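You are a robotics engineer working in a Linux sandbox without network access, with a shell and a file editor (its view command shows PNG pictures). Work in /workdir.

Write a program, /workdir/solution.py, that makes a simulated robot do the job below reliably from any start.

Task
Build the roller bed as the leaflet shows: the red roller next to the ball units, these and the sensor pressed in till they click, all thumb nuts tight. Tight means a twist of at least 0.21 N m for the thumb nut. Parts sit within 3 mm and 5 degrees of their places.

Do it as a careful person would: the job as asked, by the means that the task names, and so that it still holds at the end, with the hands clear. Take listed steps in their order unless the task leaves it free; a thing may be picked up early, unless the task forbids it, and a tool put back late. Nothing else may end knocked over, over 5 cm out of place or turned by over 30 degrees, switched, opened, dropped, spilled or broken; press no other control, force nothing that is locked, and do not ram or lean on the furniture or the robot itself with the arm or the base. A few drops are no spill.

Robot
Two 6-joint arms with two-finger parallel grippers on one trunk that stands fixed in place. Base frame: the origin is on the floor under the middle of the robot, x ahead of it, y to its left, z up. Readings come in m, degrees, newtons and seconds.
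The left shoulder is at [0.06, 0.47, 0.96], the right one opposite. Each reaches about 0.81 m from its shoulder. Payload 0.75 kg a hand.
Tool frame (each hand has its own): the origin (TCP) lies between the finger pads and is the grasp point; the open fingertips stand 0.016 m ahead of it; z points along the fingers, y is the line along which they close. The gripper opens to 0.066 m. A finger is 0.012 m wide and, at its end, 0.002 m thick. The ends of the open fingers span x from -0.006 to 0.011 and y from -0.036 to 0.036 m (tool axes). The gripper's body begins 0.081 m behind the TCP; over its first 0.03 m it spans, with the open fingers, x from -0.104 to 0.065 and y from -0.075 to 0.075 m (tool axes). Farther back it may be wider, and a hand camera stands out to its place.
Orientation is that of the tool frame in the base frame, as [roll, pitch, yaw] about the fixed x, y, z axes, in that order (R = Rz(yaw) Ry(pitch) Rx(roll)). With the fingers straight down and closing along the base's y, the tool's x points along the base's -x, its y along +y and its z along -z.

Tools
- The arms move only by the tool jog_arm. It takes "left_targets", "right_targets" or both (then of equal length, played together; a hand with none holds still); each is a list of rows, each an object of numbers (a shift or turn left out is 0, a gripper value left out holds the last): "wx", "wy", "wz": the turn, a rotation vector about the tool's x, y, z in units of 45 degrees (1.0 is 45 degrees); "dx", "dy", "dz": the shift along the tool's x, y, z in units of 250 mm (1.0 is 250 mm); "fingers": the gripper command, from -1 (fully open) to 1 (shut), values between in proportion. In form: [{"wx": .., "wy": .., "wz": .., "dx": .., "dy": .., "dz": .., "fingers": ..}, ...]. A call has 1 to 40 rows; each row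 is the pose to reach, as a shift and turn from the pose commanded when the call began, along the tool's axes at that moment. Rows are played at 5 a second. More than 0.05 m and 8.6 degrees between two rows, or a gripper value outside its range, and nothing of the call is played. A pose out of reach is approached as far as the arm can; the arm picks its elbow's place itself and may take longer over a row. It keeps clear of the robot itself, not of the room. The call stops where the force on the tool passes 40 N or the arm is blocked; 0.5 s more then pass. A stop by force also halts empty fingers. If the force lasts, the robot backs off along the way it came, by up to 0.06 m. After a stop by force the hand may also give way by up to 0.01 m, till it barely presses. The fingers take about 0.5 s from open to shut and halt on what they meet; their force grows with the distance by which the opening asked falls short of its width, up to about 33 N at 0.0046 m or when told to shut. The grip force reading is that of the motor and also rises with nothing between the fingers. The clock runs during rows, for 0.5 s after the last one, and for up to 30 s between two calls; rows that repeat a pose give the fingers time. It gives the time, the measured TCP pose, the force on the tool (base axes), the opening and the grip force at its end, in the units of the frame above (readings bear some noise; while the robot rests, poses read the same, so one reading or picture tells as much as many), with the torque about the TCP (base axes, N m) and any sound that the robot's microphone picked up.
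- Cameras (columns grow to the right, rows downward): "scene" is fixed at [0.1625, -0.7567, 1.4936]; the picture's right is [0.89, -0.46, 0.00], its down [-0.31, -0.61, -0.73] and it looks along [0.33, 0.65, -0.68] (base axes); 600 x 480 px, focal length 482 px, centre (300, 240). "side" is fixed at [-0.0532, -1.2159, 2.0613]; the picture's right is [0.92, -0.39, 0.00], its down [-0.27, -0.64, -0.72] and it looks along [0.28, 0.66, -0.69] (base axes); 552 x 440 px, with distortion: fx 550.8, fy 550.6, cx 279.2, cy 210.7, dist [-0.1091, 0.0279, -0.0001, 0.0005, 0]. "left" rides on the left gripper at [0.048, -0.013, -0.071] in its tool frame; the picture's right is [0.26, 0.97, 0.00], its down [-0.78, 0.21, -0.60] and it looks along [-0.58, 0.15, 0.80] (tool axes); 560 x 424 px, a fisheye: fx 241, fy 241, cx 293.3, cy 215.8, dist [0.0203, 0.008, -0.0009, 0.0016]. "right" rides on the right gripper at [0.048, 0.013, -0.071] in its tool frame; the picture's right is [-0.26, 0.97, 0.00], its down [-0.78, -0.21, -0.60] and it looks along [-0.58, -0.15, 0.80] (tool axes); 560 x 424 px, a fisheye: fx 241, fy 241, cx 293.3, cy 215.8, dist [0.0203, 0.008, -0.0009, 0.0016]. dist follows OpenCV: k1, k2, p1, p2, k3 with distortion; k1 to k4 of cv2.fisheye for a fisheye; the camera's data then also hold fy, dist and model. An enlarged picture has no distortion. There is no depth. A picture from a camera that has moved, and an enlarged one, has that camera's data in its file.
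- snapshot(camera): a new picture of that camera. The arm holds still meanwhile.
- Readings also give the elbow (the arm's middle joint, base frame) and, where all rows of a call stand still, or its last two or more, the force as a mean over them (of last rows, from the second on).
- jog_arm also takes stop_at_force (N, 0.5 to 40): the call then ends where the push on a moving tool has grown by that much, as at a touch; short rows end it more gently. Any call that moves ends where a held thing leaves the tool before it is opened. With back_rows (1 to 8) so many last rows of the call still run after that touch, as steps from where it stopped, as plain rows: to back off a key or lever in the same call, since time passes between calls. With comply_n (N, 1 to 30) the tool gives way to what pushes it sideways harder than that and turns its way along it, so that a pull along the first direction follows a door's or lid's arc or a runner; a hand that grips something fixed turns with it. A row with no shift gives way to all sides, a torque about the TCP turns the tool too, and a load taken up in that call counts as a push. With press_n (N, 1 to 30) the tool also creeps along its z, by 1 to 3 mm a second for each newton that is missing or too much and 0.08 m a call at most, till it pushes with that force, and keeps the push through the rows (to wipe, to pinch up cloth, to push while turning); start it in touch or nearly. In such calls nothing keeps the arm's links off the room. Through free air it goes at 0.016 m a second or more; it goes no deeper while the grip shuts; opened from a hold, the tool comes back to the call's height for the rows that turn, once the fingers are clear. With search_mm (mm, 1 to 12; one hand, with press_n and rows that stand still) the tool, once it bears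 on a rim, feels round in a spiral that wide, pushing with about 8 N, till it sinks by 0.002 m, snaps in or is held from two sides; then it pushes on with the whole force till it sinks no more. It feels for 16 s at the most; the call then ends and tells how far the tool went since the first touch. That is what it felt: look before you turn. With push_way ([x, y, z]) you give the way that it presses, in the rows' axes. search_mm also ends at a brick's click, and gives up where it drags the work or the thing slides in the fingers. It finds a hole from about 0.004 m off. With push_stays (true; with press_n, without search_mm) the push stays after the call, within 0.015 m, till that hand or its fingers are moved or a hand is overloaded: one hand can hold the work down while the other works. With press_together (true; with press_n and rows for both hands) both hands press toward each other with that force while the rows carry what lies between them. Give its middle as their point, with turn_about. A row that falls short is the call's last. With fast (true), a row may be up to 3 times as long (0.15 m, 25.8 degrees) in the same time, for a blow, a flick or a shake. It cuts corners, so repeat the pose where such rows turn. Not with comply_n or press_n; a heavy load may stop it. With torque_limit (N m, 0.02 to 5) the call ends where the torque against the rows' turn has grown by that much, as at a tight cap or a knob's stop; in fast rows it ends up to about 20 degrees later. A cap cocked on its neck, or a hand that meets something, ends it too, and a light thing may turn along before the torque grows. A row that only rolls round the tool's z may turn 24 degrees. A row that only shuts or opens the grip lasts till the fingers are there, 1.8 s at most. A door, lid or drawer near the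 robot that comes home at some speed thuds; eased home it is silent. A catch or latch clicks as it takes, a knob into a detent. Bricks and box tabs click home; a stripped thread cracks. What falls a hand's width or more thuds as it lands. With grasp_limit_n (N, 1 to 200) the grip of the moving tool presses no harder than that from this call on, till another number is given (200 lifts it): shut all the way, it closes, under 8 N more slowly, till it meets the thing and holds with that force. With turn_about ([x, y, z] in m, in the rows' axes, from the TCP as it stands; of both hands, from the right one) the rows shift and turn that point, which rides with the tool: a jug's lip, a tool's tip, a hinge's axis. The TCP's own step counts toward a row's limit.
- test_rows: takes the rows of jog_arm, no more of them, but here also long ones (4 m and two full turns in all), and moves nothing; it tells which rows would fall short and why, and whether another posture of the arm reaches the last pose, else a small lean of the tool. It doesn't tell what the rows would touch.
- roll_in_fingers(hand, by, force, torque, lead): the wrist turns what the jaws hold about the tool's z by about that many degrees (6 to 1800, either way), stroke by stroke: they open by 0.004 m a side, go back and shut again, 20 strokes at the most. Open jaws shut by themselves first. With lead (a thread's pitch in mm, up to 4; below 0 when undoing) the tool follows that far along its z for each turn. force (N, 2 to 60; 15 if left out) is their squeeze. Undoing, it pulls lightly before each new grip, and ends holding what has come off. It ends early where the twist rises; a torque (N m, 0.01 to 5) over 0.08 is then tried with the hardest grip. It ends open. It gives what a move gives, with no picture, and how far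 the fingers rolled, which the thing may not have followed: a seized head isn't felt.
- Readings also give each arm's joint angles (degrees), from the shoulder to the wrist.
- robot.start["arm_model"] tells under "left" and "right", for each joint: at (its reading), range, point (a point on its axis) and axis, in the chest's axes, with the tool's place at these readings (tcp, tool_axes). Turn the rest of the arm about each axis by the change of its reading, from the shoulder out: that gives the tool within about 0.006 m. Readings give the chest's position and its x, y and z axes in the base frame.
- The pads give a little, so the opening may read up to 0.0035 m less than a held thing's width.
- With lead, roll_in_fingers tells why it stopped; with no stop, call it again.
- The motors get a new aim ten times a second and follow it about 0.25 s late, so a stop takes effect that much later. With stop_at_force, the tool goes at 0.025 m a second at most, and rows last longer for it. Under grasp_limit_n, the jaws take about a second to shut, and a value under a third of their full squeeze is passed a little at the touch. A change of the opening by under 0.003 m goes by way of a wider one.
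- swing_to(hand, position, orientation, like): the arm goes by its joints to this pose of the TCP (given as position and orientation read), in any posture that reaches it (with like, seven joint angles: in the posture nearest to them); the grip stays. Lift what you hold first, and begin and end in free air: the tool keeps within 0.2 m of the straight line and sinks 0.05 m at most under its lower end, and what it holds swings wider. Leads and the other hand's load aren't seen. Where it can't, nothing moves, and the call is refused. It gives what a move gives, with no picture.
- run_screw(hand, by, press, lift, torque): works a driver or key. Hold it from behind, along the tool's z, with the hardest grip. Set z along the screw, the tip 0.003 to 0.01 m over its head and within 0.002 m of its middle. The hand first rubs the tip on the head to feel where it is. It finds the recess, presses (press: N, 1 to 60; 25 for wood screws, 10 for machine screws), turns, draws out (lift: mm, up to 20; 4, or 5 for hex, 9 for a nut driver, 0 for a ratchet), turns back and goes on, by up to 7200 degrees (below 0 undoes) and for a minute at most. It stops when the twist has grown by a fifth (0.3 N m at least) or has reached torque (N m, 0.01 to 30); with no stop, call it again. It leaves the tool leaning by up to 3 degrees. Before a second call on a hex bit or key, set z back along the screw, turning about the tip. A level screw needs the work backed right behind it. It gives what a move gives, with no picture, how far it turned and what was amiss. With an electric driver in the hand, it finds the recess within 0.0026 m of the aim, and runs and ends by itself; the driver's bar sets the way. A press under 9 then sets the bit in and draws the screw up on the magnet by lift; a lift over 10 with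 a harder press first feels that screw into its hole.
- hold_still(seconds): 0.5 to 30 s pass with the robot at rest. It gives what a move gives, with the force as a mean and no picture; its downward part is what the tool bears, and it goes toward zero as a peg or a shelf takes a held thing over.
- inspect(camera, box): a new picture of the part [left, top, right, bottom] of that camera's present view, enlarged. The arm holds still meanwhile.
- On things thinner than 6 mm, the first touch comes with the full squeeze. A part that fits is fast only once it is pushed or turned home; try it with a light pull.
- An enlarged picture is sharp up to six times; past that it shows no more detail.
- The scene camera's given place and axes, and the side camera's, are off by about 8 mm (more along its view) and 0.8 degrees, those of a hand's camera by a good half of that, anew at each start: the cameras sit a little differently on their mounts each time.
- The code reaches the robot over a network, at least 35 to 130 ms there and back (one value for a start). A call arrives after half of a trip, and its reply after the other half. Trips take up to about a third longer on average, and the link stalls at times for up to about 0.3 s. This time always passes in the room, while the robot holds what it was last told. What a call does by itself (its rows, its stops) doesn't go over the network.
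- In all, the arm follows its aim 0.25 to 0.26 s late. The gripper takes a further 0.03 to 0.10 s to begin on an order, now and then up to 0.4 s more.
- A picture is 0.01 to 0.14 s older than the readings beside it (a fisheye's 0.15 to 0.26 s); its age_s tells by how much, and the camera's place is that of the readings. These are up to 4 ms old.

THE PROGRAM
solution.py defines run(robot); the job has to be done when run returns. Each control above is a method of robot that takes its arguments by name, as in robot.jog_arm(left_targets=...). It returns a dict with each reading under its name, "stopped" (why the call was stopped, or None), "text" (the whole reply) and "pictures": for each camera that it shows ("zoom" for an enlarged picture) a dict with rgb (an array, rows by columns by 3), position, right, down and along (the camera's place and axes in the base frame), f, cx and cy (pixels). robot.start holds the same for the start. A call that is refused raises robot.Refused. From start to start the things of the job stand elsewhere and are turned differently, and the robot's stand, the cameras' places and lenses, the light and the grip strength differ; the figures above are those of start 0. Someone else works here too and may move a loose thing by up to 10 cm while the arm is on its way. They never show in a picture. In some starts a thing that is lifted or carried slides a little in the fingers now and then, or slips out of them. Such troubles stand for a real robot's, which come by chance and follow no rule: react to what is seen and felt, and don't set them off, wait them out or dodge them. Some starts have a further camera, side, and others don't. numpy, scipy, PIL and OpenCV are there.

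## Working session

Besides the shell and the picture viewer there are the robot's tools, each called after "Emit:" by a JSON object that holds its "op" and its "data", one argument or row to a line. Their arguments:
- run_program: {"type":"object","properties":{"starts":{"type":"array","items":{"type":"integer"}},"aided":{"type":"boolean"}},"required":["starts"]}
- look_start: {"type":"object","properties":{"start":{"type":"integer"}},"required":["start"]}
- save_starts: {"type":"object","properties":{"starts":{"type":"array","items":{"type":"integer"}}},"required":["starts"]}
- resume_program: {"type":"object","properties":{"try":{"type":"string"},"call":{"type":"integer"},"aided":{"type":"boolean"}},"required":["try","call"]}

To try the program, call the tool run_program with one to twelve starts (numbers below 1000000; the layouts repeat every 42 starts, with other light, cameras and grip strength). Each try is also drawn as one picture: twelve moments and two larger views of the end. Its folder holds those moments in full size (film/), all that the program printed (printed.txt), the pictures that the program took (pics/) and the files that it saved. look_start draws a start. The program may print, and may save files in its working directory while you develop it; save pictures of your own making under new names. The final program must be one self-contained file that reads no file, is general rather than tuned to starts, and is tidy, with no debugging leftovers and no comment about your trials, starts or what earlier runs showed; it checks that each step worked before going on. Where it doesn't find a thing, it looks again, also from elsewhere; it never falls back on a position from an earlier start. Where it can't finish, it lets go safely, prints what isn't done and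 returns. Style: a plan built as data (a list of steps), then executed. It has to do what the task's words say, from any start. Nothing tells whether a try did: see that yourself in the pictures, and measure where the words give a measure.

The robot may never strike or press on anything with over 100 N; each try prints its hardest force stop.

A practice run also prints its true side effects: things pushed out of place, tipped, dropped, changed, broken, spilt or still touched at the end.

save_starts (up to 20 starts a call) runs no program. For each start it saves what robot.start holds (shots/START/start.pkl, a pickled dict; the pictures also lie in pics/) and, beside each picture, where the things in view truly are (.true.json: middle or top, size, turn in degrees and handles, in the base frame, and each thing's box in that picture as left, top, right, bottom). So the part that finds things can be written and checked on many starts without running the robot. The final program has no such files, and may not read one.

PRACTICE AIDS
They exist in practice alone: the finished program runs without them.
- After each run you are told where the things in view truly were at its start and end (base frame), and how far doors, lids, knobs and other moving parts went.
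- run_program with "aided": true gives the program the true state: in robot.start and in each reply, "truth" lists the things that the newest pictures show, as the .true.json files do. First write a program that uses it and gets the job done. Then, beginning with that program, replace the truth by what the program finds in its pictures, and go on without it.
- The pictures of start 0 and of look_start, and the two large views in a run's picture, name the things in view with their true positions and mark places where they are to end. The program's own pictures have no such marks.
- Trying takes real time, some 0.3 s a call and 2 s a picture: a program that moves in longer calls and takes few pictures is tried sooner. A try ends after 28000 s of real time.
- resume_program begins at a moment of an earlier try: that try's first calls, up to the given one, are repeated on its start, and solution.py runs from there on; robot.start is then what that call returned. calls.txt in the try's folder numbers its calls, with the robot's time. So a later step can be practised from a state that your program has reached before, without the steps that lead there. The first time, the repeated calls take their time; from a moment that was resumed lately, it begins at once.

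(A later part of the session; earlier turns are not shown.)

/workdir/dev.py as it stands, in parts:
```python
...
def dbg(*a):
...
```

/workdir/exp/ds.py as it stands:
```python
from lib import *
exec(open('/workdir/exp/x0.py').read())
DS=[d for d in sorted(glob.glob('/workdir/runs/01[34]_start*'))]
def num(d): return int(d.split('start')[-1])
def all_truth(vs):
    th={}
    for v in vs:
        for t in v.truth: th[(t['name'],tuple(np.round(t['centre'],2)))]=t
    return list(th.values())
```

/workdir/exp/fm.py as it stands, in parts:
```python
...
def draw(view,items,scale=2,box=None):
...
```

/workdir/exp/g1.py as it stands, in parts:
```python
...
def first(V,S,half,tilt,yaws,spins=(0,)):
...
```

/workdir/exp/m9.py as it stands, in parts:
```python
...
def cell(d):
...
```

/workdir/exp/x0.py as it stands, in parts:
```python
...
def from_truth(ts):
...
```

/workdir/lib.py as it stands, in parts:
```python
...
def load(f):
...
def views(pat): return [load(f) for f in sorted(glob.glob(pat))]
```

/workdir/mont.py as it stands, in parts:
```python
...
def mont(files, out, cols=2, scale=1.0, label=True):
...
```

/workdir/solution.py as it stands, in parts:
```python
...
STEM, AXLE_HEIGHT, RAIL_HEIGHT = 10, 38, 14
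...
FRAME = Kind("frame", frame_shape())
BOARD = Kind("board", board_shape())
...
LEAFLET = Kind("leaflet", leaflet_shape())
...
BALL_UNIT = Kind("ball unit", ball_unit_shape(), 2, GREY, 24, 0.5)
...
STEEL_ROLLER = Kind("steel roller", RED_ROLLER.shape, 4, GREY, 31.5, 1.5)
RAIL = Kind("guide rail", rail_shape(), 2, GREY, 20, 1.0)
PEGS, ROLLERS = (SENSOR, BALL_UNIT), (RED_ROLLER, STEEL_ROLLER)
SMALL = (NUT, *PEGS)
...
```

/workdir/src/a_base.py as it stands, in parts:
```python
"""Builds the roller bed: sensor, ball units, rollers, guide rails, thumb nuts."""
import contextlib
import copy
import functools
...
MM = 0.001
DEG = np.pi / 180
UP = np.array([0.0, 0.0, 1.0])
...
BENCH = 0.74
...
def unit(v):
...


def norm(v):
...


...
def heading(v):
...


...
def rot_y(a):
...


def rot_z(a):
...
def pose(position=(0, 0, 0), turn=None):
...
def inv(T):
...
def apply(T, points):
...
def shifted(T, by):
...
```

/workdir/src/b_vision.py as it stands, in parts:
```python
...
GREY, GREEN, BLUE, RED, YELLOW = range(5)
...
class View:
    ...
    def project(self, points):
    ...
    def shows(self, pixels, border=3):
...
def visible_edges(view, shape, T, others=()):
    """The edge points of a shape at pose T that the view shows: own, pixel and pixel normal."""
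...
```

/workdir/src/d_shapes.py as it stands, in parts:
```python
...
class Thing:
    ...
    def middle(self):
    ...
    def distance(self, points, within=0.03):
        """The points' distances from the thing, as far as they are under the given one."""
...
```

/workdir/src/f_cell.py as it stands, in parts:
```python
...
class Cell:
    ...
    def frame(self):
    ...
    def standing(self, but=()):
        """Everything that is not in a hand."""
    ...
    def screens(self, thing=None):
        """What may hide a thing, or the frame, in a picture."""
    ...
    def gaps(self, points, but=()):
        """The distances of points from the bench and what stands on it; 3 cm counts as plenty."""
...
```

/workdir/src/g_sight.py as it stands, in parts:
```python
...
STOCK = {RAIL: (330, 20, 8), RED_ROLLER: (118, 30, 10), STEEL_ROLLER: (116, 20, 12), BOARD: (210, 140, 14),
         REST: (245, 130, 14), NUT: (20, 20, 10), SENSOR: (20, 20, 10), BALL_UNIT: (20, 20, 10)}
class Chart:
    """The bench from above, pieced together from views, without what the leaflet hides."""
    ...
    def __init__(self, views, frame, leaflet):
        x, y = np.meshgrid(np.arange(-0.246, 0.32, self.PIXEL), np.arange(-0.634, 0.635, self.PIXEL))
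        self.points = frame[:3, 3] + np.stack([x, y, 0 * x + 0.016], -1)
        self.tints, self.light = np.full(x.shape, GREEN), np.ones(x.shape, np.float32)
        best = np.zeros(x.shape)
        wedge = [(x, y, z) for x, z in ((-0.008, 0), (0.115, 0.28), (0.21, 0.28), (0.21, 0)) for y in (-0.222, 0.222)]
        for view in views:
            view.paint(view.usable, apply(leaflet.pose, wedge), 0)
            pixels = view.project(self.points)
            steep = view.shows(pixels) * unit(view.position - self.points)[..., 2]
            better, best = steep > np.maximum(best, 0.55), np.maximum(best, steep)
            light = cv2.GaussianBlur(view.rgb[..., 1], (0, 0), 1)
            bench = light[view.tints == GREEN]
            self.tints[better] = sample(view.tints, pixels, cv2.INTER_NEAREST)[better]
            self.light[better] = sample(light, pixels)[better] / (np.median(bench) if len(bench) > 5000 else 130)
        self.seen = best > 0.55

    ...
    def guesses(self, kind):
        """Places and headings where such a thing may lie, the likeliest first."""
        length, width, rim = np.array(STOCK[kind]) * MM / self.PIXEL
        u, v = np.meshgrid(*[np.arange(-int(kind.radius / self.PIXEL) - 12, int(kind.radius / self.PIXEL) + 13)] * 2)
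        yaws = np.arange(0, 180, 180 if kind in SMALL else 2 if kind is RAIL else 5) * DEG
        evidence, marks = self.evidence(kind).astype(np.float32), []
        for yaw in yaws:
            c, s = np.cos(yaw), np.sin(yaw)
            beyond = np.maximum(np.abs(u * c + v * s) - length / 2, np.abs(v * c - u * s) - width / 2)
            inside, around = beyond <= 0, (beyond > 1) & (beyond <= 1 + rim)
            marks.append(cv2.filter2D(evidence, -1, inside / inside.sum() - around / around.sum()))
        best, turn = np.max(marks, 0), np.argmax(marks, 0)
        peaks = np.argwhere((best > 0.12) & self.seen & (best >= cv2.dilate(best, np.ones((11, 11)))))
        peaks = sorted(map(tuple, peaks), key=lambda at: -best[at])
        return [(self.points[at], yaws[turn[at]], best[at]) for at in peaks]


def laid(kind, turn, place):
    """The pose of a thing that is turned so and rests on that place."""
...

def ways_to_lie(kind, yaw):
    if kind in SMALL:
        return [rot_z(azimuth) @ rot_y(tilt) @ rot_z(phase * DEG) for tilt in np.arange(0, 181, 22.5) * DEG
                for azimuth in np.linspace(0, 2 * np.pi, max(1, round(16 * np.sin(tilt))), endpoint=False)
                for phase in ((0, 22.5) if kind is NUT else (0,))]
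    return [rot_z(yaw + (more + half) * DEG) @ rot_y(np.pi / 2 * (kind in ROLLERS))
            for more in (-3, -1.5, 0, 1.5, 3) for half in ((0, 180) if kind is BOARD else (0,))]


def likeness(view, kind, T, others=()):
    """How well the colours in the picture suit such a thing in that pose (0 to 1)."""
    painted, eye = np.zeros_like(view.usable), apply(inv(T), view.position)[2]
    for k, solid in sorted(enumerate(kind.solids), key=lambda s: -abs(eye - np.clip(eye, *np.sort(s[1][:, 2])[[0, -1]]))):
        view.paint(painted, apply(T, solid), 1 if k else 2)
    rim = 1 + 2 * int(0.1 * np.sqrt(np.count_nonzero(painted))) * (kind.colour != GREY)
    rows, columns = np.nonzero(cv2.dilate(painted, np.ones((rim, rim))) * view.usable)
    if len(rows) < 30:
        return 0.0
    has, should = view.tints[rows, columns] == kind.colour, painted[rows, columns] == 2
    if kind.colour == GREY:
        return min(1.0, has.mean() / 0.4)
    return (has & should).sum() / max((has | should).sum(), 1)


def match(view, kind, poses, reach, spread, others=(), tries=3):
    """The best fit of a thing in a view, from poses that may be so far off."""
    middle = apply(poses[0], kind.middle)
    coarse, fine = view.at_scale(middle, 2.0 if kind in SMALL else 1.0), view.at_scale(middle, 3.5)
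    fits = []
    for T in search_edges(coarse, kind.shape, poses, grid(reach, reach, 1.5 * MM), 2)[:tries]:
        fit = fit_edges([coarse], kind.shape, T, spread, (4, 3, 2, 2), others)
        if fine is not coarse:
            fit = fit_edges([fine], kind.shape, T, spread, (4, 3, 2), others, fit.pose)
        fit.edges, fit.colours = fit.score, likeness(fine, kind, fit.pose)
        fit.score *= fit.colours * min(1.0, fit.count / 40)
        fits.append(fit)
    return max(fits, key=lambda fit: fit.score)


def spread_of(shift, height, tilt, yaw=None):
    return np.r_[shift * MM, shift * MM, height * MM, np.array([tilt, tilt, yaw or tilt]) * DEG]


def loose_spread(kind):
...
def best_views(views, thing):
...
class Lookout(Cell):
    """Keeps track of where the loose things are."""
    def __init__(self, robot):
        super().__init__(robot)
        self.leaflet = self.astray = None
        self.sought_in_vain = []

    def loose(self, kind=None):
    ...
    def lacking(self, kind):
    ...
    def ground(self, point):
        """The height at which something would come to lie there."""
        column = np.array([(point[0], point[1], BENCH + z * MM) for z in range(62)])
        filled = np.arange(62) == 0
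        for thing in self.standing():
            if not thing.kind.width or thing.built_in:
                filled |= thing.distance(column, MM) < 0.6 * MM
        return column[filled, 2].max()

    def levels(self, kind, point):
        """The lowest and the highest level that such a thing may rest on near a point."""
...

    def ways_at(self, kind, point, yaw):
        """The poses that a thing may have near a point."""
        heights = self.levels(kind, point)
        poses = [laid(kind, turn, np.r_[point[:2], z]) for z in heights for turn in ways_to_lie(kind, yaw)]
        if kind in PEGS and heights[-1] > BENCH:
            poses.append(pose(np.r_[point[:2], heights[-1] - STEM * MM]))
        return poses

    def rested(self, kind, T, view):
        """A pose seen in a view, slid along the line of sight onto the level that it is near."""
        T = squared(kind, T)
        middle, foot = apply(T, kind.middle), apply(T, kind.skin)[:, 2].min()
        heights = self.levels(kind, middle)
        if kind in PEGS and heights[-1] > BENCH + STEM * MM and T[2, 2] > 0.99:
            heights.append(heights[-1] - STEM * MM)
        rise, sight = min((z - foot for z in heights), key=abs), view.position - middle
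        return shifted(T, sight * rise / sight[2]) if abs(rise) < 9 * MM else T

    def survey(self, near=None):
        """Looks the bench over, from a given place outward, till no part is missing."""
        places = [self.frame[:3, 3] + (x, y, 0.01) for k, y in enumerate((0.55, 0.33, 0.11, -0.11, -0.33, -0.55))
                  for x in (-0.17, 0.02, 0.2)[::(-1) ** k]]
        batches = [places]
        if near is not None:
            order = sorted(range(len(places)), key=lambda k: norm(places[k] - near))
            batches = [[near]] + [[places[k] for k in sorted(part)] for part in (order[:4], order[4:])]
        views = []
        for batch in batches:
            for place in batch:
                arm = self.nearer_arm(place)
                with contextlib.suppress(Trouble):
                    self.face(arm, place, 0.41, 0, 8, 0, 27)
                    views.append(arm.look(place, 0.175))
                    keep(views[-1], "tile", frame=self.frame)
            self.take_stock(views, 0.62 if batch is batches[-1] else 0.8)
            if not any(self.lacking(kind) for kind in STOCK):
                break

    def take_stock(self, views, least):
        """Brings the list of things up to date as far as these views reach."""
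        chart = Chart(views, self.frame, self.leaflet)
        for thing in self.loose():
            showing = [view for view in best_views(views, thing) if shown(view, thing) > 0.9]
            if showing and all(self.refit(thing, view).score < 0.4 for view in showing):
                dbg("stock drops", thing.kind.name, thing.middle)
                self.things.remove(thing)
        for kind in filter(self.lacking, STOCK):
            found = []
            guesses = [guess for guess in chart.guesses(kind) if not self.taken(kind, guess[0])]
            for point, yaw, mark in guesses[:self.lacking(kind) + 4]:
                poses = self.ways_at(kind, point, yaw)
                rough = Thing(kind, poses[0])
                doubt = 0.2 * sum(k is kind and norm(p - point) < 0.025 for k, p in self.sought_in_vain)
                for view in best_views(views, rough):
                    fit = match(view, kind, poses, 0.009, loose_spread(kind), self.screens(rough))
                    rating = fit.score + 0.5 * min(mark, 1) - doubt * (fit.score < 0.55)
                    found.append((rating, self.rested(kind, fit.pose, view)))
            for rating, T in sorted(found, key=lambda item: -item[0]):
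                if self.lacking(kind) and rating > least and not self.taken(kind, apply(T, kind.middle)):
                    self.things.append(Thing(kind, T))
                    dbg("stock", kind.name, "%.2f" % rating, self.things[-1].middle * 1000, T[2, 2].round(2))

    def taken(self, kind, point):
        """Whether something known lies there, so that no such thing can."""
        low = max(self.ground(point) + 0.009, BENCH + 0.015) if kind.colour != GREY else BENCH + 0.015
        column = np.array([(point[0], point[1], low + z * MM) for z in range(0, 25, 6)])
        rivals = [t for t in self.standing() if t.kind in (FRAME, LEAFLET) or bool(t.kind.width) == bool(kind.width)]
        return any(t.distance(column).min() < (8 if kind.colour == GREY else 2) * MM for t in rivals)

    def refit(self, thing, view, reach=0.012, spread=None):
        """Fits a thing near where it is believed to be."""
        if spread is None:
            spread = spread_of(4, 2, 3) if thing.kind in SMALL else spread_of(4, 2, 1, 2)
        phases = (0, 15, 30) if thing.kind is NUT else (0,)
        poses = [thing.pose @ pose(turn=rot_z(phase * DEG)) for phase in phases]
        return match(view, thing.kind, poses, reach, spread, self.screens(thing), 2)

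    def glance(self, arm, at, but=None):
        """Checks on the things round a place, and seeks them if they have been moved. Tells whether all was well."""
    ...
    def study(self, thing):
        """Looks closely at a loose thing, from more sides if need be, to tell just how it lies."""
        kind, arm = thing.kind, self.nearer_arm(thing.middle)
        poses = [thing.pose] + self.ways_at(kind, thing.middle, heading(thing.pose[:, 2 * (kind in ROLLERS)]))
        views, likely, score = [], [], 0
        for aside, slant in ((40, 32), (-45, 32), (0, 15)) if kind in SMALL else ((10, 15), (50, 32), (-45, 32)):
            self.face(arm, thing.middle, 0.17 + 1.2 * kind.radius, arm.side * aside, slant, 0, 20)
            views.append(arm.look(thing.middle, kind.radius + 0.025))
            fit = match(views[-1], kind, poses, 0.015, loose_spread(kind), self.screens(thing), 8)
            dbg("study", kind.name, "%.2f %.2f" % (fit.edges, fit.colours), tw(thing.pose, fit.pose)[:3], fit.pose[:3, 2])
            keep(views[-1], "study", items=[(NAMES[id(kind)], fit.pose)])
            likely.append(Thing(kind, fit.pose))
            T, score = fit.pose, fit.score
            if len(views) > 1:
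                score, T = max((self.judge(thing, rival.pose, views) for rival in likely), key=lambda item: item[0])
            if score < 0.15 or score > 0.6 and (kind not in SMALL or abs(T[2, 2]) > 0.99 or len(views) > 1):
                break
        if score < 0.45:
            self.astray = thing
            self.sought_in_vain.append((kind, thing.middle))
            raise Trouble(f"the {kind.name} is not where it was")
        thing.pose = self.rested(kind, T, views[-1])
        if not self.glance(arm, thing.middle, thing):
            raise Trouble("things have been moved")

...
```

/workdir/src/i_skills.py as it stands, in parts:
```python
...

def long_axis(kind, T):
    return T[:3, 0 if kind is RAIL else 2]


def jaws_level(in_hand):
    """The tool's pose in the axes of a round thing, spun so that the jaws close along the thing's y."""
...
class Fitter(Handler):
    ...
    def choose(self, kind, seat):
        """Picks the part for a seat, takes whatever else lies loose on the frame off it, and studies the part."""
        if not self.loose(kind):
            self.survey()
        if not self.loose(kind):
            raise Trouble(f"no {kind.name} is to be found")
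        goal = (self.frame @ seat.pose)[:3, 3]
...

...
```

View /workdir/tmp/a.png

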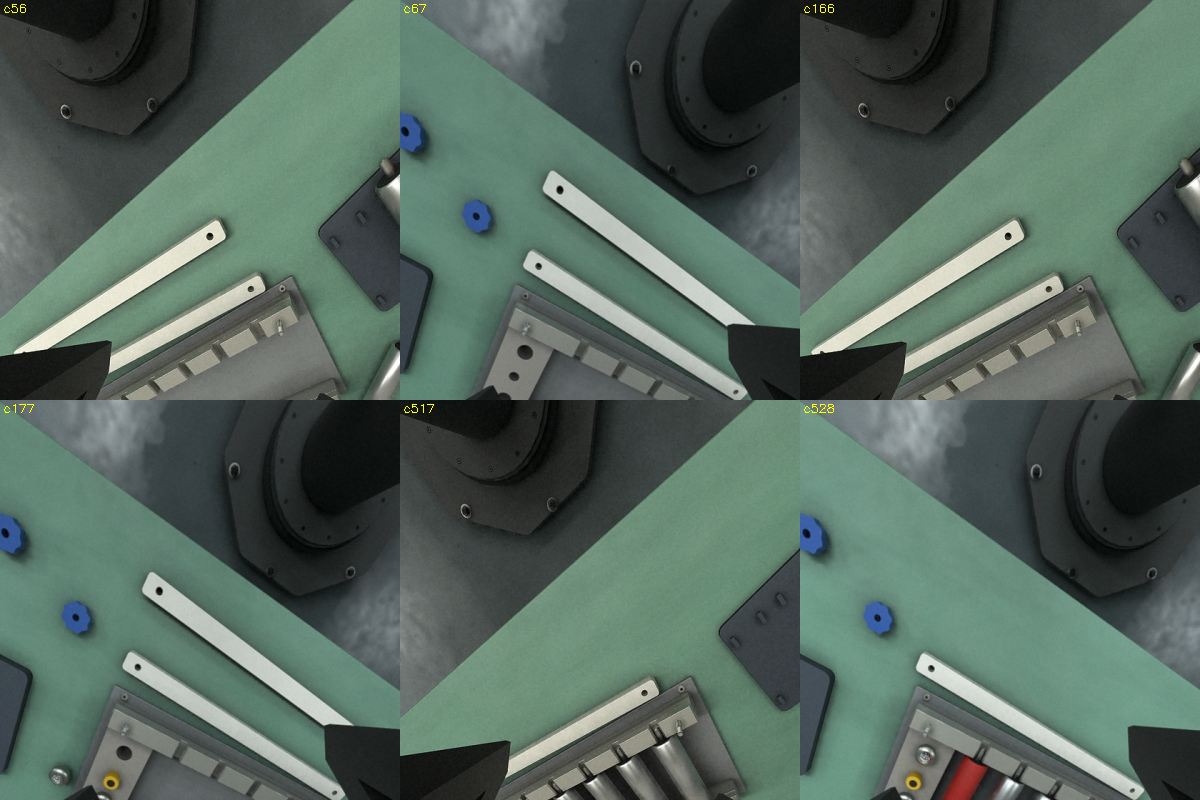

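```bash
cd /workdir && cp -r src tmp/src_before018 && cat > tmp/ed.py <<'E'
import re
def sub(f,a,b,n=1):
    s=open(f).read();assert s.count(a)>=1,(f,a);assert n!=1 or s.count(a)==1,(f,a,s.count(a));open(f,'w').write(s.replace(a,b))
E
cat > tmp/e1.py <<'E'
exec(open('/workdir/tmp/ed.py').read())
g='src/g_sight.py'
sub(g,"""        best = np.zeros(x.shape)
""","""        self.sights, best = 0 * self.points + UP, np.zeros(x.shape)
""")
sub(g,"""            pixels = view.project(self.points)
            steep = view.shows(pixels) * unit(view.position - self.points)[..., 2]
            better, best = steep > np.maximum(best, 0.55), np.maximum(best, steep)
""","""            pixels, sights = view.project(self.points), unit(view.position - self.points)
            steep = view.shows(pixels) * sights[..., 2]
            better, best = steep > np.maximum(best, 0.55), np.maximum(best, steep)
            self.sights[better] = sights[better]
""")
sub(g,'''        """Places and headings where such a thing may lie, the likeliest first."""''','''        """Place, line of sight, heading and mark of each spot where such a thing may lie, the likeliest first."""''')
sub(g,"return [(self.points[at], yaws[turn[at]], best[at]) for at in peaks]","return [(self.points[at], self.sights[at], yaws[turn[at]], best[at]) for at in peaks]")
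sub(g,"def ways_to_lie(kind, yaw):","def ways_to_lie(kind, yaw, propped):")
sub(g,"""    return [rot_z(yaw + (more + half) * DEG) @ rot_y(np.pi / 2 * (kind in ROLLERS))
            for more in (-3, -1.5, 0, 1.5, 3) for half in ((0, 180) if kind is BOARD else (0,))]
""","""    slopes = np.arange(-3, 4) * 0.01 / kind.radius if propped else [0]
    return [rot_z(yaw + (more + half) * DEG) @ rot_y(np.pi / 2 * (kind in ROLLERS) + slope) for slope in slopes
            for more in (-3, -1.5, 0, 1.5, 3) for half in ((0, 180) if kind is BOARD else (0,))]


def on_ray(point, sight, height):
    return point + sight * (height - point[2]) / sight[2]
""")
sub(g,"def likeness(view, kind, T, others=()):","def likeness(view, kind, T):")
sub(g,"""        self.sought_in_vain = []
""","""        self.sought_in_vain, self.upset = [], False
""")
sub(g,"""            if not thing.kind.width or thing.built_in:
""","""            if not thing.kind.width:
""")
a=open(g).read();i=a.index("    def ways_at(");j=a.index("    def rested(")
a=a[:i]+'''    def may_be_propped(self, kind, point):
        """Whether a part near that point may have fallen onto the frame."""
        beyond = np.abs(apply(inv(self.frame), point)[:2]) - FRAME.high[:2]
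        return self.upset and kind.width > 0 and beyond.max() < 0.01 + kind.radius / 2

    def ways_at(self, kind, point, sight, yaw):
        """The poses that a thing may have whose middle is near a line of sight."""
        heights, propped = self.levels(kind, point), self.may_be_propped(kind, point)
        poses = [laid(kind, turn, np.r_[point[:2], z]) for turn in ways_to_lie(kind, yaw, propped)
                 for z in heights + [BENCH + z * MM for z in (22, 38, 54) if propped]]
        if kind in PEGS and heights[-1] > BENCH:
            poses.append(pose(np.r_[point[:2], heights[-1] - STEM * MM]))
        middles = [apply(T, kind.middle) for T in poses]
        return [shifted(T, on_ray(point, sight, middle[2]) - middle) for T, middle in zip(poses, middles)]

'''+a[j:]
i=a.index("        for kind in filter(self.lacking, STOCK):");j=a.index("    def refit(")
a=a[:i]+'''        for kind in filter(self.lacking, STOCK):
            found, tried = [], collections.Counter()
            for point, sight, yaw, mark in chart.guesses(kind):
                doubt = self.doubt(kind, point, sight)
                tried[doubt] += 1
                if doubt == np.inf or tried[doubt] > self.lacking(kind) + 4:
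                    continue
                poses = self.ways_at(kind, point, sight, yaw)
                rough = Thing(kind, poses[0])
                in_vain = sum(k is kind and norm(np.cross(p - point, sight)) < 0.025 for k, p in self.sought_in_vain)
                for view in best_views(views, rough):
                    fit = match(view, kind, poses, 0.009, loose_spread(kind), self.screens(rough))
                    rating = fit.score + 0.5 * min(mark, 1) - doubt - 0.2 * in_vain * (fit.score < 0.55 or doubt > 0)
                    found.append((rating, Thing(kind, self.rested(kind, fit.pose, view)), view))
            for rating, thing, view in sorted(found, key=lambda item: -item[0]):
                if self.lacking(kind) and rating > least \\
                        and self.doubt(kind, thing.middle, unit(view.position - thing.middle)) < np.inf:
                    self.things.append(thing)
                    dbg("stock", kind.name, "%.2f" % rating, thing.middle * 1000, thing.pose[2, 2].round(2))

    def doubt(self, kind, point, sight):
        """How much the known things speak against such a thing being what is seen at a point."""
        ray = on_ray(point, sight, BENCH + np.arange(15, 76, 6)[:, None] * MM)
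        if any(t.kind is kind and t.distance(ray).min() < 2 * MM for t in self.standing()):
            return np.inf
        rivals = [t for t in self.standing() if t.kind in (FRAME, LEAFLET) or bool(t.kind.width) == bool(kind.width)]
        rivals = [t for t in rivals if t.distance(ray[:5]).min() < (8 if kind.colour == GREY else 2) * MM]
        if self.may_be_propped(kind, point) and all(t.kind is FRAME or t.built_in for t in rivals):
            return 0.2 * bool(rivals and kind.colour == GREY)
        return np.inf if rivals else 0.0

'''+a[j:]
open(g,'w').write(a)
sub(g,"self.ways_at(kind, thing.middle, heading(","self.ways_at(kind, thing.middle, UP, heading(")
sub(g,"""        if near is not None:
            order""","""        if near is not None:
            self.upset = True
            order""")
sub('src/a_base.py',"import contextlib\n","import collections\nimport contextlib\n")
E
python3 tmp/e1.py; cat exp/m11.py; cat exp/pl.py
```

```text
__name__='x';exec(open('exp/m9.py').read())
for d in DS[int(sys.argv[1])::2]:
    c,vs=cell(d);c.sought_in_vain=[];tr=from_truth(all_truth(vs));t0=time.time();c.take_stock(vs,0.62)
    miss=[(t.kind.name,np.round(t.middle,3)) for t in tr if min([norm(t.middle-u.middle) for u in c.things if u.kind is t.kind]+[1])>0.019]
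    print(num(d),'%.0fs'%(time.time()-t0),len(c.things),miss)
    pickle.dump(dict(frame=c.frame,things=[(NAMES[id(t.kind)],squared(t.kind,t.pose)) for t in c.things]),open('exp/worlds/%d.pkl'%(num(d)%42),'wb'))
import sys,mock,numpy as np,pickle
np.set_printoptions(precision=1,suppress=True,linewidth=220)
def setup(s):
    ns=mock.space(s);r=mock.make(ns,s);f=ns['Fitter'](ns['Spy'](r));f.calibration.begin(ns['MOCK_FRAME']);f.things=[ns['Thing'](ns['BACKDROP'],ns['pose'](f.frame[:3,3]))];f.survey();globals().update(ns);return f
def who(f,T,thing,gap=3.5):
    p,b=hand_points(round(thing.kind.width*1000+2*gap));out=[]
    for TT in (T,backed(T,0.02)):
        P=apply(TT,p)
        for t in f.standing([thing]):
            d=t.distance(P)-b;out.append((round(d.min()*1000,1),t.kind.name,tuple(int(v) for v in p[d.argmin()]*1000)))
        d=P[:,2]-BENCH-b;out.append((round(d.min()*1000,1),'bench',tuple(int(v) for v in p[d.argmin()]*1000)))
    return min(out)
```

```bash
cd /workdir && cp -r exp/worlds tmp/worlds_bak && sed -i 's/c.sought_in_vain=\[\];/c.sought_in_vain=[];c.upset=False;/' exp/m11.py && (./py exp/m11.py 0 > tmp/o0 2>&1 & ./py exp/m11.py 1 > tmp/o1 2>&1; wait; cat tmp/o0 tmp/o1)
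```

```text
85 23s 17 []
87 24s 17 []
90 23s 17 []
92 21s 17 []
136 20s 17 [('ball unit', array([ 0.61, -0.29,  0.75]))]
139 19s 17 []
143 22s 17 []
86 20s 17 []
88 26s 17 []
91 25s 17 []
93 19s 17 []
138 18s 17 []
140 17s 17 []
145 23s 17 []
```

```bash
cd /workdir && cat exp/m9.py | head -30; cat > tmp/q.py <<'E'
__name__='x';exec(open('exp/m9.py').read())
for f in ('tmp/worlds_bak/10.pkl','exp/worlds/10.pkl'):
    print([(k,T[:3,3]*1000) for k,T in pickle.load(open(f,'rb'))['things'] if k=='BALL_UNIT'])
d=[d for d in DS if num(d)==136][0]
c,vs=cell(d);c.sought_in_vain=[];c.upset=False;tr=from_truth(all_truth(vs))
print([(t.middle*1000) for t in tr if t.kind is BALL_UNIT])
def dbg(*a):
    if 'ball' in a[1]: print(*a)
om=match
def match(view,kind,poses,*a):
    f=om(view,kind,poses,*a)
    if kind is BALL_UNIT: print(apply(f.pose,kind.middle)*1000,'%.2f'%f.score,f.count,f.pose[2,2])
    return f
c.take_stock(vs,0.62)
for g in Chart(vs,c.frame,c.leaflet).guesses(BALL_UNIT):
    if norm(g[0][:2]-(0.61,-0.29))<0.03: print(g[0]*1000,g[1],g[3],c.doubt(BALL_UNIT,g[0],g[1]))
E
./py tmp/q.py
```

```text
exec(open('exp/ds.py').read());import lib
def cell(d):
    c=Lookout.__new__(Lookout);c.held={};vs=views(d+'/v/*tile*');c.calibration=type('C',(),dict(frame=vs[0].frame));v=views(d+'/v/*leaf*')[0];g=v.frame[:3,3]+(0.17,0,0)
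    f=max((fit_edges([v],LEAFLET.shape,T,[.02,.02,.003,.01,.01,.1],(8,6,4,3,2)) for T in search_edges(v,LEAFLET.shape,[pose(g,rot_z(a*DEG)) for a in range(-28,29,4)],grid(0.1,0.2,0.008))[:3]),key=lambda f:f.score)
    assert f.score>.7;c.leaflet=Thing(LEAFLET,f.pose);c.things=[c.leaflet];return c,vs
if __name__=='__main__':
  R={}
  for d in DS[int(sys.argv[1])::2]:
    c,vs=cell(d);tr=from_truth(all_truth(vs));t0=time.time()
    def note(_,kind,fit,taken):
        e=min([norm(t.middle-apply(fit.pose,kind.middle)) for t in tr if t.kind is kind]+[1])
        if not taken: R.setdefault((kind.name,e<0.018),[]).append((round(fit.score,2),round(float(fit.mark),2),num(d),round(e*1000)))
    lib.dbg=note;c.take_stock(vs)
    miss=[(t.kind.name,np.round(t.middle,3)) for t in tr if min([norm(t.middle-u.middle) for u in c.things if u.kind is t.kind]+[1])>0.018]
    print(num(d),'%.0fs'%(time.time()-t0),len(c.things),miss)
  pickle.dump(R,open('tmp/R%s.pkl'%sys.argv[1],'wb'))
[('BALL_UNIT', array([ 634.75, -495.46,  746.  ])), ('BALL_UNIT', array([ 605.22, -285.12,  764.68]))]
[('BALL_UNIT', array([ 634.71, -495.42,  746.  ])), ('BALL_UNIT', array([ 508.31, -345.43,  758.65]))]
[array([ 607., -287.,  752.]), array([ 643., -488.,  760.])]
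[ 602.28 -294.1   755.19] [-0.24 -0.21  0.95] 0.47049975 0.0
```

```bash
cd /workdir && sed -i 's/^c.take_stock/lib.match=match;lib.dbg=dbg;c.take_stock/' tmp/q.py && cat >> tmp/q.py <<'E'
ims=[]
for P in ((0.607,-0.287,.752),(0.508,-0.345,0.755)):
    for v in best_views(vs,Thing(BALL_UNIT,pose(P))):
        u=v.project(np.array(P)).astype(int);ims.append(cv2.resize(v.rgb[max(u[1]-60,0):u[1]+60,max(u[0]-60,0):u[0]+60],(260,260)))
mont(ims,'tmp/a.png',4)
E
./py tmp/q.py | tail -n +4
```

```text
[ 635.45 -495.24  758.22] 0.94 135 0.9987855025482612
[ 635.44 -493.96  758.52] 0.88 133 0.9994444373029358
[ 603.3  -295.56  754.92] 0.39 198 -0.771858232567812
[ 603.13 -294.12  752.62] 0.46 199 -0.7438683917518949
[575.36 340.13 768.  ] 0.36 160 0.9765805461483275
[572.14 345.91 763.51] 0.45 221 0.017499365950733058
[ 551.78 -552.7   756.1 ] 0.24 152 0.8807724972028106
[ 549.43 -550.67  755.47] 0.35 140 -0.9394842120592611
[ 505.65 -367.32  753.3 ] 0.38 126 0.8852213758438824
[ 511.68 -358.06  752.83] 0.68 136 -0.38053083985754693
[483.59 340.18 757.55] 0.47 221 0.00924711974367839
[468.28 331.37 754.9 ] 0.34 158 0.7483575405967682
stock ball unit 1.18 [ 634.71 -495.42  760.3 ] 1.0
stock ball unit 0.80 [ 511.63 -358.23  753.21] -0.38
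[ 602.28 -294.1   755.19] [-0.24 -0.21  0.95] 0.47049975 0.0
```

View /workdir/tmp/a.png

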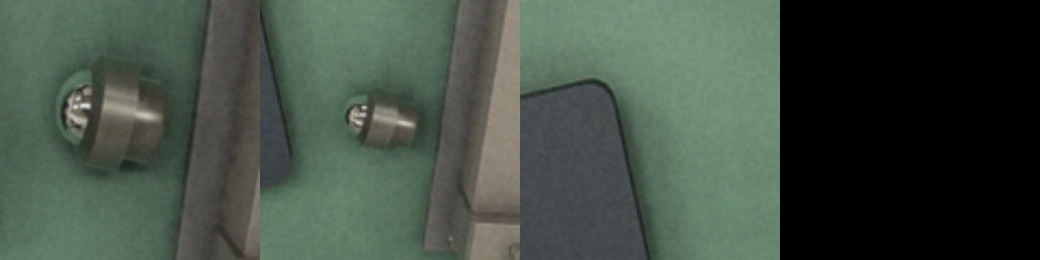

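```bash
cd /workdir && cat > tmp/e2.py <<'E'
exec(open('/workdir/tmp/ed.py').read())
g='src/g_sight.py'
sub(g,'''def spread_of(shift''','''def without_edges_of(others, view, point):
    """A copy of a view in which the edges of known things near a point do not count."""
    rest, scale = copy.copy(view), view.focal[0] / ((point - view.position) @ view.pose[:3, 2])
    rest.usable, rest._reduced = view.usable.copy(), {}
    for shape, T in others:
        _, pixels, normals = visible_edges(view, shape, T)
        along = normals[:, ::-1] * [1, -1] * shape.spacing * scale / 2
        cv2.polylines(rest.usable, np.int32(np.stack([pixels - along, pixels + along], 1) + 0.5), False, 0,
                      round(3 * MM * scale))
    return rest


def spread_of(shift''')
sub(g,"""                    fit = match(view, kind, poses, 0.009, loose_spread(kind), self.screens(rough))
""","""                    fit = self.recognise(rough, view, poses, 0.009)
""")
sub(g,'''    def refit(self''','''    def recognise(self, thing, view, poses, reach):
        """Fits a loose thing that may lie in many ways."""
        others = self.screens(thing)
        if thing.kind is BALL_UNIT or self.may_be_propped(thing.kind, thing.middle):
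            view = without_edges_of(others, view, thing.middle)
        return match(view, thing.kind, poses, reach, loose_spread(thing.kind), others, 8)

    def refit(self''')
sub(g,"fit = match(views[-1], kind, poses, 0.015, loose_spread(kind), self.screens(thing), 8)","fit = self.recognise(thing, views[-1], poses, 0.015)")
sub('src/i_skills.py',"            self.survey()\n","            self.survey(self.frame[:3, 3])\n")
E
python3 tmp/e2.py; cat > exp/m12.py <<'E'
__name__='x';exec(open('exp/m9.py').read())
for d in DS[int(sys.argv[1])::2]:
    c,vs=cell(d);c.sought_in_vain=[];c.upset=len(sys.argv)>2;tr=from_truth(all_truth(vs));t0=time.time();R={}
    old=Lookout.recognise
    def rec(s,thing,view,poses,reach):
        f=old(s,thing,view,poses,reach);k=thing.kind;m=apply(f.pose,k.middle)
        e,i=min((norm(t.middle-m),i) for i,t in enumerate(tr) if t.kind is k)
        if e<0.018 or e>0.03+k.radius: key=(k.name,i if e<0.018 else -1);R[key]=max(R.get(key,0),f.score)
        return f
    Lookout.recognise=rec;c.take_stock(vs,0.62);Lookout.recognise=old
    miss=[(t.kind.name,np.round(t.middle,3)) for t in tr if min([norm(t.middle-u.middle) for u in c.things if u.kind is t.kind]+[1])>0.019]
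    print(num(d),'%.0fs'%(time.time()-t0),len(c.things),miss,*['%s %s/%.2f'%(n[:5],'%.2f'%min([v for (k,i),v in R.items() if k==n and i>=0]),R.get((n,-1),0)) for n in('ball unit','steel roller','guide rail','thumb nut')])
E
(./py exp/m12.py 0 > tmp/o0 2>&1 & ./py exp/m12.py 1 > tmp/o1 2>&1; wait; cat tmp/o0 tmp/o1)
```

```text
85 24s 17 [] ball  0.66/0.42 steel 0.68/0.00 guide 1.00/0.32 thumb 0.60/0.00
87 26s 17 [] ball  0.86/0.20 steel 0.62/0.48 guide 1.00/0.00 thumb 0.88/0.00
90 22s 17 [] ball  0.98/0.40 steel 0.61/0.16 guide 1.00/0.27 thumb 0.67/0.00
92 28s 17 [] ball  0.87/0.42 steel 0.65/0.07 guide 1.00/0.12 thumb 0.78/0.00
136 28s 17 [] ball  0.58/0.26 steel 0.67/0.11 guide 1.00/0.00 thumb 0.87/0.00
139 24s 17 [] ball  0.82/0.44 steel 0.72/0.43 guide 1.00/0.27 thumb 0.52/0.00
143 22s 17 [] ball  0.81/0.00 steel 0.70/0.43 guide 1.00/0.03 thumb 0.82/0.00
86 23s 17 [] ball  0.91/0.23 steel 0.70/0.47 guide 0.95/0.35 thumb 0.68/0.00
88 27s 17 [] ball  0.82/0.43 steel 0.64/0.00 guide 1.00/0.20 thumb 0.88/0.00
91 27s 17 [] ball  0.89/0.52 steel 0.60/0.11 guide 0.99/0.38 thumb 0.82/0.00
93 25s 17 [] ball  0.86/0.54 steel 0.69/0.41 guide 1.00/0.27 thumb 0.75/0.00
138 26s 17 [] ball  0.89/0.42 steel 0.56/0.14 guide 1.00/0.00 thumb 0.80/0.00
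140 26s 17 [] ball  0.86/0.47 steel 0.60/0.49 guide 0.97/0.00 thumb 0.89/0.00
145 25s 17 [] ball  0.92/0.24 steel 0.61/0.13 guide 0.99/0.42 thumb 0.87/0.00
```

```bash
cd /workdir && (./py exp/m12.py 0 u > tmp/o0 2>&1 & ./py exp/m12.py 1 u > tmp/o1 2>&1; wait; cat tmp/o0 tmp/o1)
```

```text
85 72s 17 [] ball  0.66/0.58 steel 0.68/0.45 guide 1.00/0.55 thumb 0.60/0.00
87 78s 17 [('steel roller', array([0.46, 0.5 , 0.76])), ('guide rail', array([0.34, 0.11, 0.75]))] ball  0.86/0.70 steel 0.62/0.58 guide 0.79/0.74 thumb 0.88/0.00
90 71s 17 [] ball  0.98/0.88 steel 0.61/0.48 guide 1.00/0.62 thumb 0.67/0.00
92 80s 17 [] ball  0.87/0.73 steel 0.65/0.66 guide 1.00/0.71 thumb 0.78/0.00
136 69s 17 [] ball  0.58/0.45 steel 0.67/0.35 guide 1.00/0.54 thumb 0.87/0.00
139 76s 17 [] ball  0.82/0.71 steel 0.72/0.65 guide 1.00/0.70 thumb 0.11/0.00
143 76s 17 [] ball  0.81/0.60 steel 0.70/0.51 guide 1.00/0.58 thumb 0.82/0.00
86 75s 17 [] ball  0.91/0.69 steel 0.70/0.82 guide 0.95/0.58 thumb 0.68/0.00
88 79s 17 [] ball  0.82/0.43 steel 0.64/0.65 guide 1.00/0.26 thumb 0.88/0.00
91 74s 17 [] ball  0.89/0.75 steel 0.60/0.72 guide 0.99/0.90 thumb 0.82/0.00
93 82s 17 [('steel roller', array([0.45, 0.12, 0.76]))] ball  0.86/0.70 steel 0.65/0.74 guide 1.00/0.68 thumb 0.75/0.00
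138 71s 17 [] ball  0.89/0.74 steel 0.57/0.52 guide 1.00/0.82 thumb 0.80/0.00
140 68s 17 [('guide rail', array([0.46, 0.02, 0.75]))] ball  0.86/0.47 steel 0.60/0.57 guide 1.00/0.29 thumb 0.89/0.00
145 78s 17 [] ball  0.92/0.74 steel 0.61/0.72 guide 0.99/0.89 thumb 0.87/0.00
```

```bash
cd /workdir && cat > tmp/e3.py <<'E'
exec(open('/workdir/tmp/ed.py').read())
g='src/g_sight.py'
sub(g,'''def match(view, kind, poses, reach, spread, others=(), tries=3):
    """The best fit of a thing in a view, from poses that may be so far off."""''','''def match(view, kind, poses, reach, spread, others=(), tries=3, credit=lambda fit: 1.0):
    """The best fit of a thing in a view, from poses that may be so far off."""''')
sub(g,"fit.score *= fit.colours * min(1.0, fit.count / 40)","fit.score *= fit.colours * min(1.0, fit.count / 40) * credit(fit)")
a=open(g).read();i=a.index("    def ways_at(");j=a.index("    def rested(")
a=a[:i]+'''    def ways_at(self, kind, point, sight, yaw, propped):
        """The poses that a thing may have whose middle is near a line of sight."""
        heights = self.levels(kind, point)
        poses = [laid(kind, turn, np.r_[point[:2], z]) for turn in ways_to_lie(kind, yaw, propped)
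                 for z in heights + [BENCH + z * MM for z in (22, 38, 54) if propped]]
        if kind in PEGS and heights[-1] > BENCH:
            poses.append(pose(np.r_[point[:2], heights[-1] - STEM * MM]))
        middles = [apply(T, kind.middle) for T in poses]
        return [shifted(T, on_ray(point, sight, middle[2]) - middle) for T, middle in zip(poses, middles)]

'''+a[j:]
i=a.index("    def recognise(");j=a.index("    def refit(")
a=a[:i]+'''    def recognise(self, thing, sight, view, reach):
        """Fits a loose thing that lies somehow near a line of sight through its supposed middle."""
        def credit(fit):
            skin, slide = apply(fit.pose, kind.skin), unit(view.position - thing.middle)
            gap = min(abs(self.gaps(skin + slide * s * MM, [thing]).min()) for s in range(-9, 10, 3))
            return 0.93 * np.exp(-(gap / (5 * MM)) ** 2) * min(1.0, fit.count / (0.45 * len(kind.shape.points)))

        kind, others = thing.kind, self.screens(thing)
        yaw, rest = heading(long_axis(kind, thing.pose)), without_edges_of(others, view, thing.middle)
        poses = self.ways_at(kind, thing.middle, sight, yaw, False) + [thing.pose] * (thing in self.things)
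        fit = match(rest if kind is BALL_UNIT else view, kind, poses, reach, loose_spread(kind), others, 8)
        if fit.score < 0.85 and self.may_be_propped(kind, thing.middle):
            fit.score *= min(1.0, 1.25 * credit(fit))
            poses = self.ways_at(kind, thing.middle, sight, yaw, True)
            rival = match(rest, kind, poses, reach, loose_spread(kind), others, 12, credit)
            fit = max(fit, rival, key=lambda fit: fit.score)
        return fit

'''+a[j:]
open(g,'w').write(a)
sub(g,"""                poses = self.ways_at(kind, point, sight, yaw)
                rough = Thing(kind, poses[0])
""","""                turn = rot_z(yaw) @ rot_y(np.pi / 2 * (kind in ROLLERS))
                rough = Thing(kind, pose(point - turn @ kind.middle, turn))
""")
sub(g,"self.recognise(rough, view, poses, 0.009)","self.recognise(rough, sight, view, 0.009)")
sub(g,"""        poses = [thing.pose] + self.ways_at(kind, thing.middle, UP, heading(thing.pose[:, 2 * (kind in ROLLERS)]))
""","")
sub(g,"self.recognise(thing, views[-1], poses, 0.015)","self.recognise(thing, UP, views[-1], 0.015)")
sub('src/i_skills.py','''def long_axis(kind, T):
    return T[:3, 0 if kind is RAIL else 2]


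''','')
sub(g,"def on_ray(",'''def long_axis(kind, T):
    return T[:3, 2 if kind in SMALL + ROLLERS else 0]


def on_ray(''')
sub('exp/m12.py',"def rec(s,thing,view,poses,reach):\n        f=old(s,thing,view,poses,reach)","def rec(s,thing,*a):\n        f=old(s,thing,*a)")
E
python3 tmp/e3.py; (./py exp/m12.py 0 u > tmp/o0 2>&1 & ./py exp/m12.py 1 u > tmp/o1 2>&1; wait; cat tmp/o0 tmp/o1)
```

```text
Still running in the background as job /tmp/bash_jobs.1000/333850eccf97 (pid 5175).
```

```bash
cd /workdir && cat tmp/o0 tmp/o1
```

```text
85 97s 17 [] ball  0.66/0.53 steel 0.68/0.55 guide 1.00/0.61 thumb 0.60/0.00
87 112s 17 [] ball  0.86/0.45 steel 0.62/0.46 guide 1.00/0.85 thumb 0.88/0.00
90 102s 17 [] ball  0.99/0.90 steel 0.61/0.42 guide 1.00/0.56 thumb 0.67/0.00
92 109s 17 [] ball  0.87/0.42 steel 0.65/0.90 guide 1.00/0.87 thumb 0.78/0.00
136 86s 17 [] ball  0.58/0.35 steel 0.67/0.91 guide 1.00/0.63 thumb 0.87/0.00
139 89s 17 [] ball  0.82/0.44 steel 0.72/0.47 guide 1.00/0.53 thumb 0.48/0.00
143 90s 17 [] ball  0.81/0.62 steel 0.70/0.88 guide 1.00/0.86 thumb 0.82/0.00
86 92s 17 [] ball  0.91/0.40 steel 0.70/0.45 guide 0.95/0.60 thumb 0.68/0.00
88 115s 17 [] ball  0.82/0.43 steel 0.64/0.54 guide 1.00/0.49 thumb 0.88/0.00
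91 109s 17 [('steel roller', array([0.43, 0.1 , 0.76]))] ball  0.89/0.59 steel 0.60/0.88 guide 0.99/0.54 thumb 0.82/0.00
93 93s 17 [('steel roller', array([0.45, 0.12, 0.76]))] ball  0.86/0.46 steel 0.69/0.86 guide 1.00/0.86 thumb 0.75/0.00
138 96s 17 [('steel roller', array([0.47, 0.14, 0.76]))] ball  0.89/0.62 steel 0.56/0.90 guide 1.00/0.95 thumb 0.80/0.00
140 89s 17 [] ball  0.86/0.47 steel 0.60/0.41 guide 0.97/0.43 thumb 0.89/0.00
145 100s 17 [] ball  0.92/0.69 steel 0.61/0.50 guide 0.99/0.62 thumb 0.87/0.00
```

```bash
cd /workdir && cat > exp/m13.py <<'E'
__name__='x';exec(open('exp/m9.py').read())
ims=[]
for n,K,P in ((91,STEEL_ROLLER,(.43,.1)),(93,STEEL_ROLLER,(.45,.12)),(138,STEEL_ROLLER,(.47,.14)),(90,BALL_UNIT,(.5,0))):
    d=[d for d in DS if num(d)==n][0]
    c,vs=cell(d);c.sought_in_vain=[];c.upset=True;W=pickle.load(open('tmp/worlds_bak/%d.pkl'%(n%42),'rb'))
    c.things+=[Thing(globals()[k],T) for k,T in W['things'] if k!='LEAFLET']
    t=min(c.loose(K),key=lambda t:norm(t.middle[:2]-P));c.things.remove(t);print(n,'removed',t.middle*1000,apply(inv(c.frame),t.middle)*1000)
    old=Lookout.recognise;R=[]
    def rec(s,thing,sight,view,*a):
        f=old(s,thing,sight,view,*a);R.append((f.score,f,view));return f
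    Lookout.recognise=rec;lib.dbg=print;c.take_stock(vs,0.62);Lookout.recognise=old
    for sc,f,v in sorted(R,key=lambda r:-r[0])[:2]:
        m=apply(f.pose,K.middle);print('  %.2f'%sc,f.count,apply(inv(c.frame),m)*1000,f.pose[:3,2])
        im=draw(v,[(K.shape,f.pose)],1);u=v.project(m).astype(int);h=int(K.radius*1500+60);im=np.pad(im,((h,h),(h,h),(0,0)));ims.append(cv2.resize(im[u[1]:u[1]+2*h,u[0]:u[0]+2*h],(280,280)))
mont(ims,'tmp/a.png',4)
E
./py exp/m13.py
```

```text
91 removed [434.26 101.16 762.7 ] [-132.      7.84   22.68]
stock steel roller 0.91 [434.25 101.16 762.65] -0.01
  0.70 90 [-110.92   69.53   61.18] [ 0.03  1.   -0.02]
  0.62 236 [-131.21    8.06   19.19] [-0.55  0.84 -0.01]
93 removed [447.69 120.08 758.77] [-197.03  -21.8    18.58]
stock steel roller 0.98 [ 400.83 -108.62  762.83] -0.01
  0.86 51 [ 30.61 -67.03  15.12] [-0.01  1.   -0.01]
  0.69 191 [-196.45  -19.07   12.18] [ 1.   -0.01  0.05]
138 removed [474.55 146.03 763.39] [-123.74   -5.17   23.69]
stock steel roller 0.82 [474.54 146.04 763.4 ] -0.02
  0.56 228 [-123.2    -4.38   19.01] [-0.61  0.79 -0.02]
  0.48 162 [-122.38   -1.73   17.71] [-0.59  0.8  -0.06]
90 removed [ 598.1  -218.87  760.3 ] [240.74  21.43  21.62]
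stock ball unit 1.25 [ 598.09 -218.85  760.3 ] 1.0
  0.99 113 [240.64  22.08  19.86] [-0.02  0.02  1.  ]
  0.97 76 [240.54  18.76  19.9 ] [-0.02 -0.01  1.  ]
```

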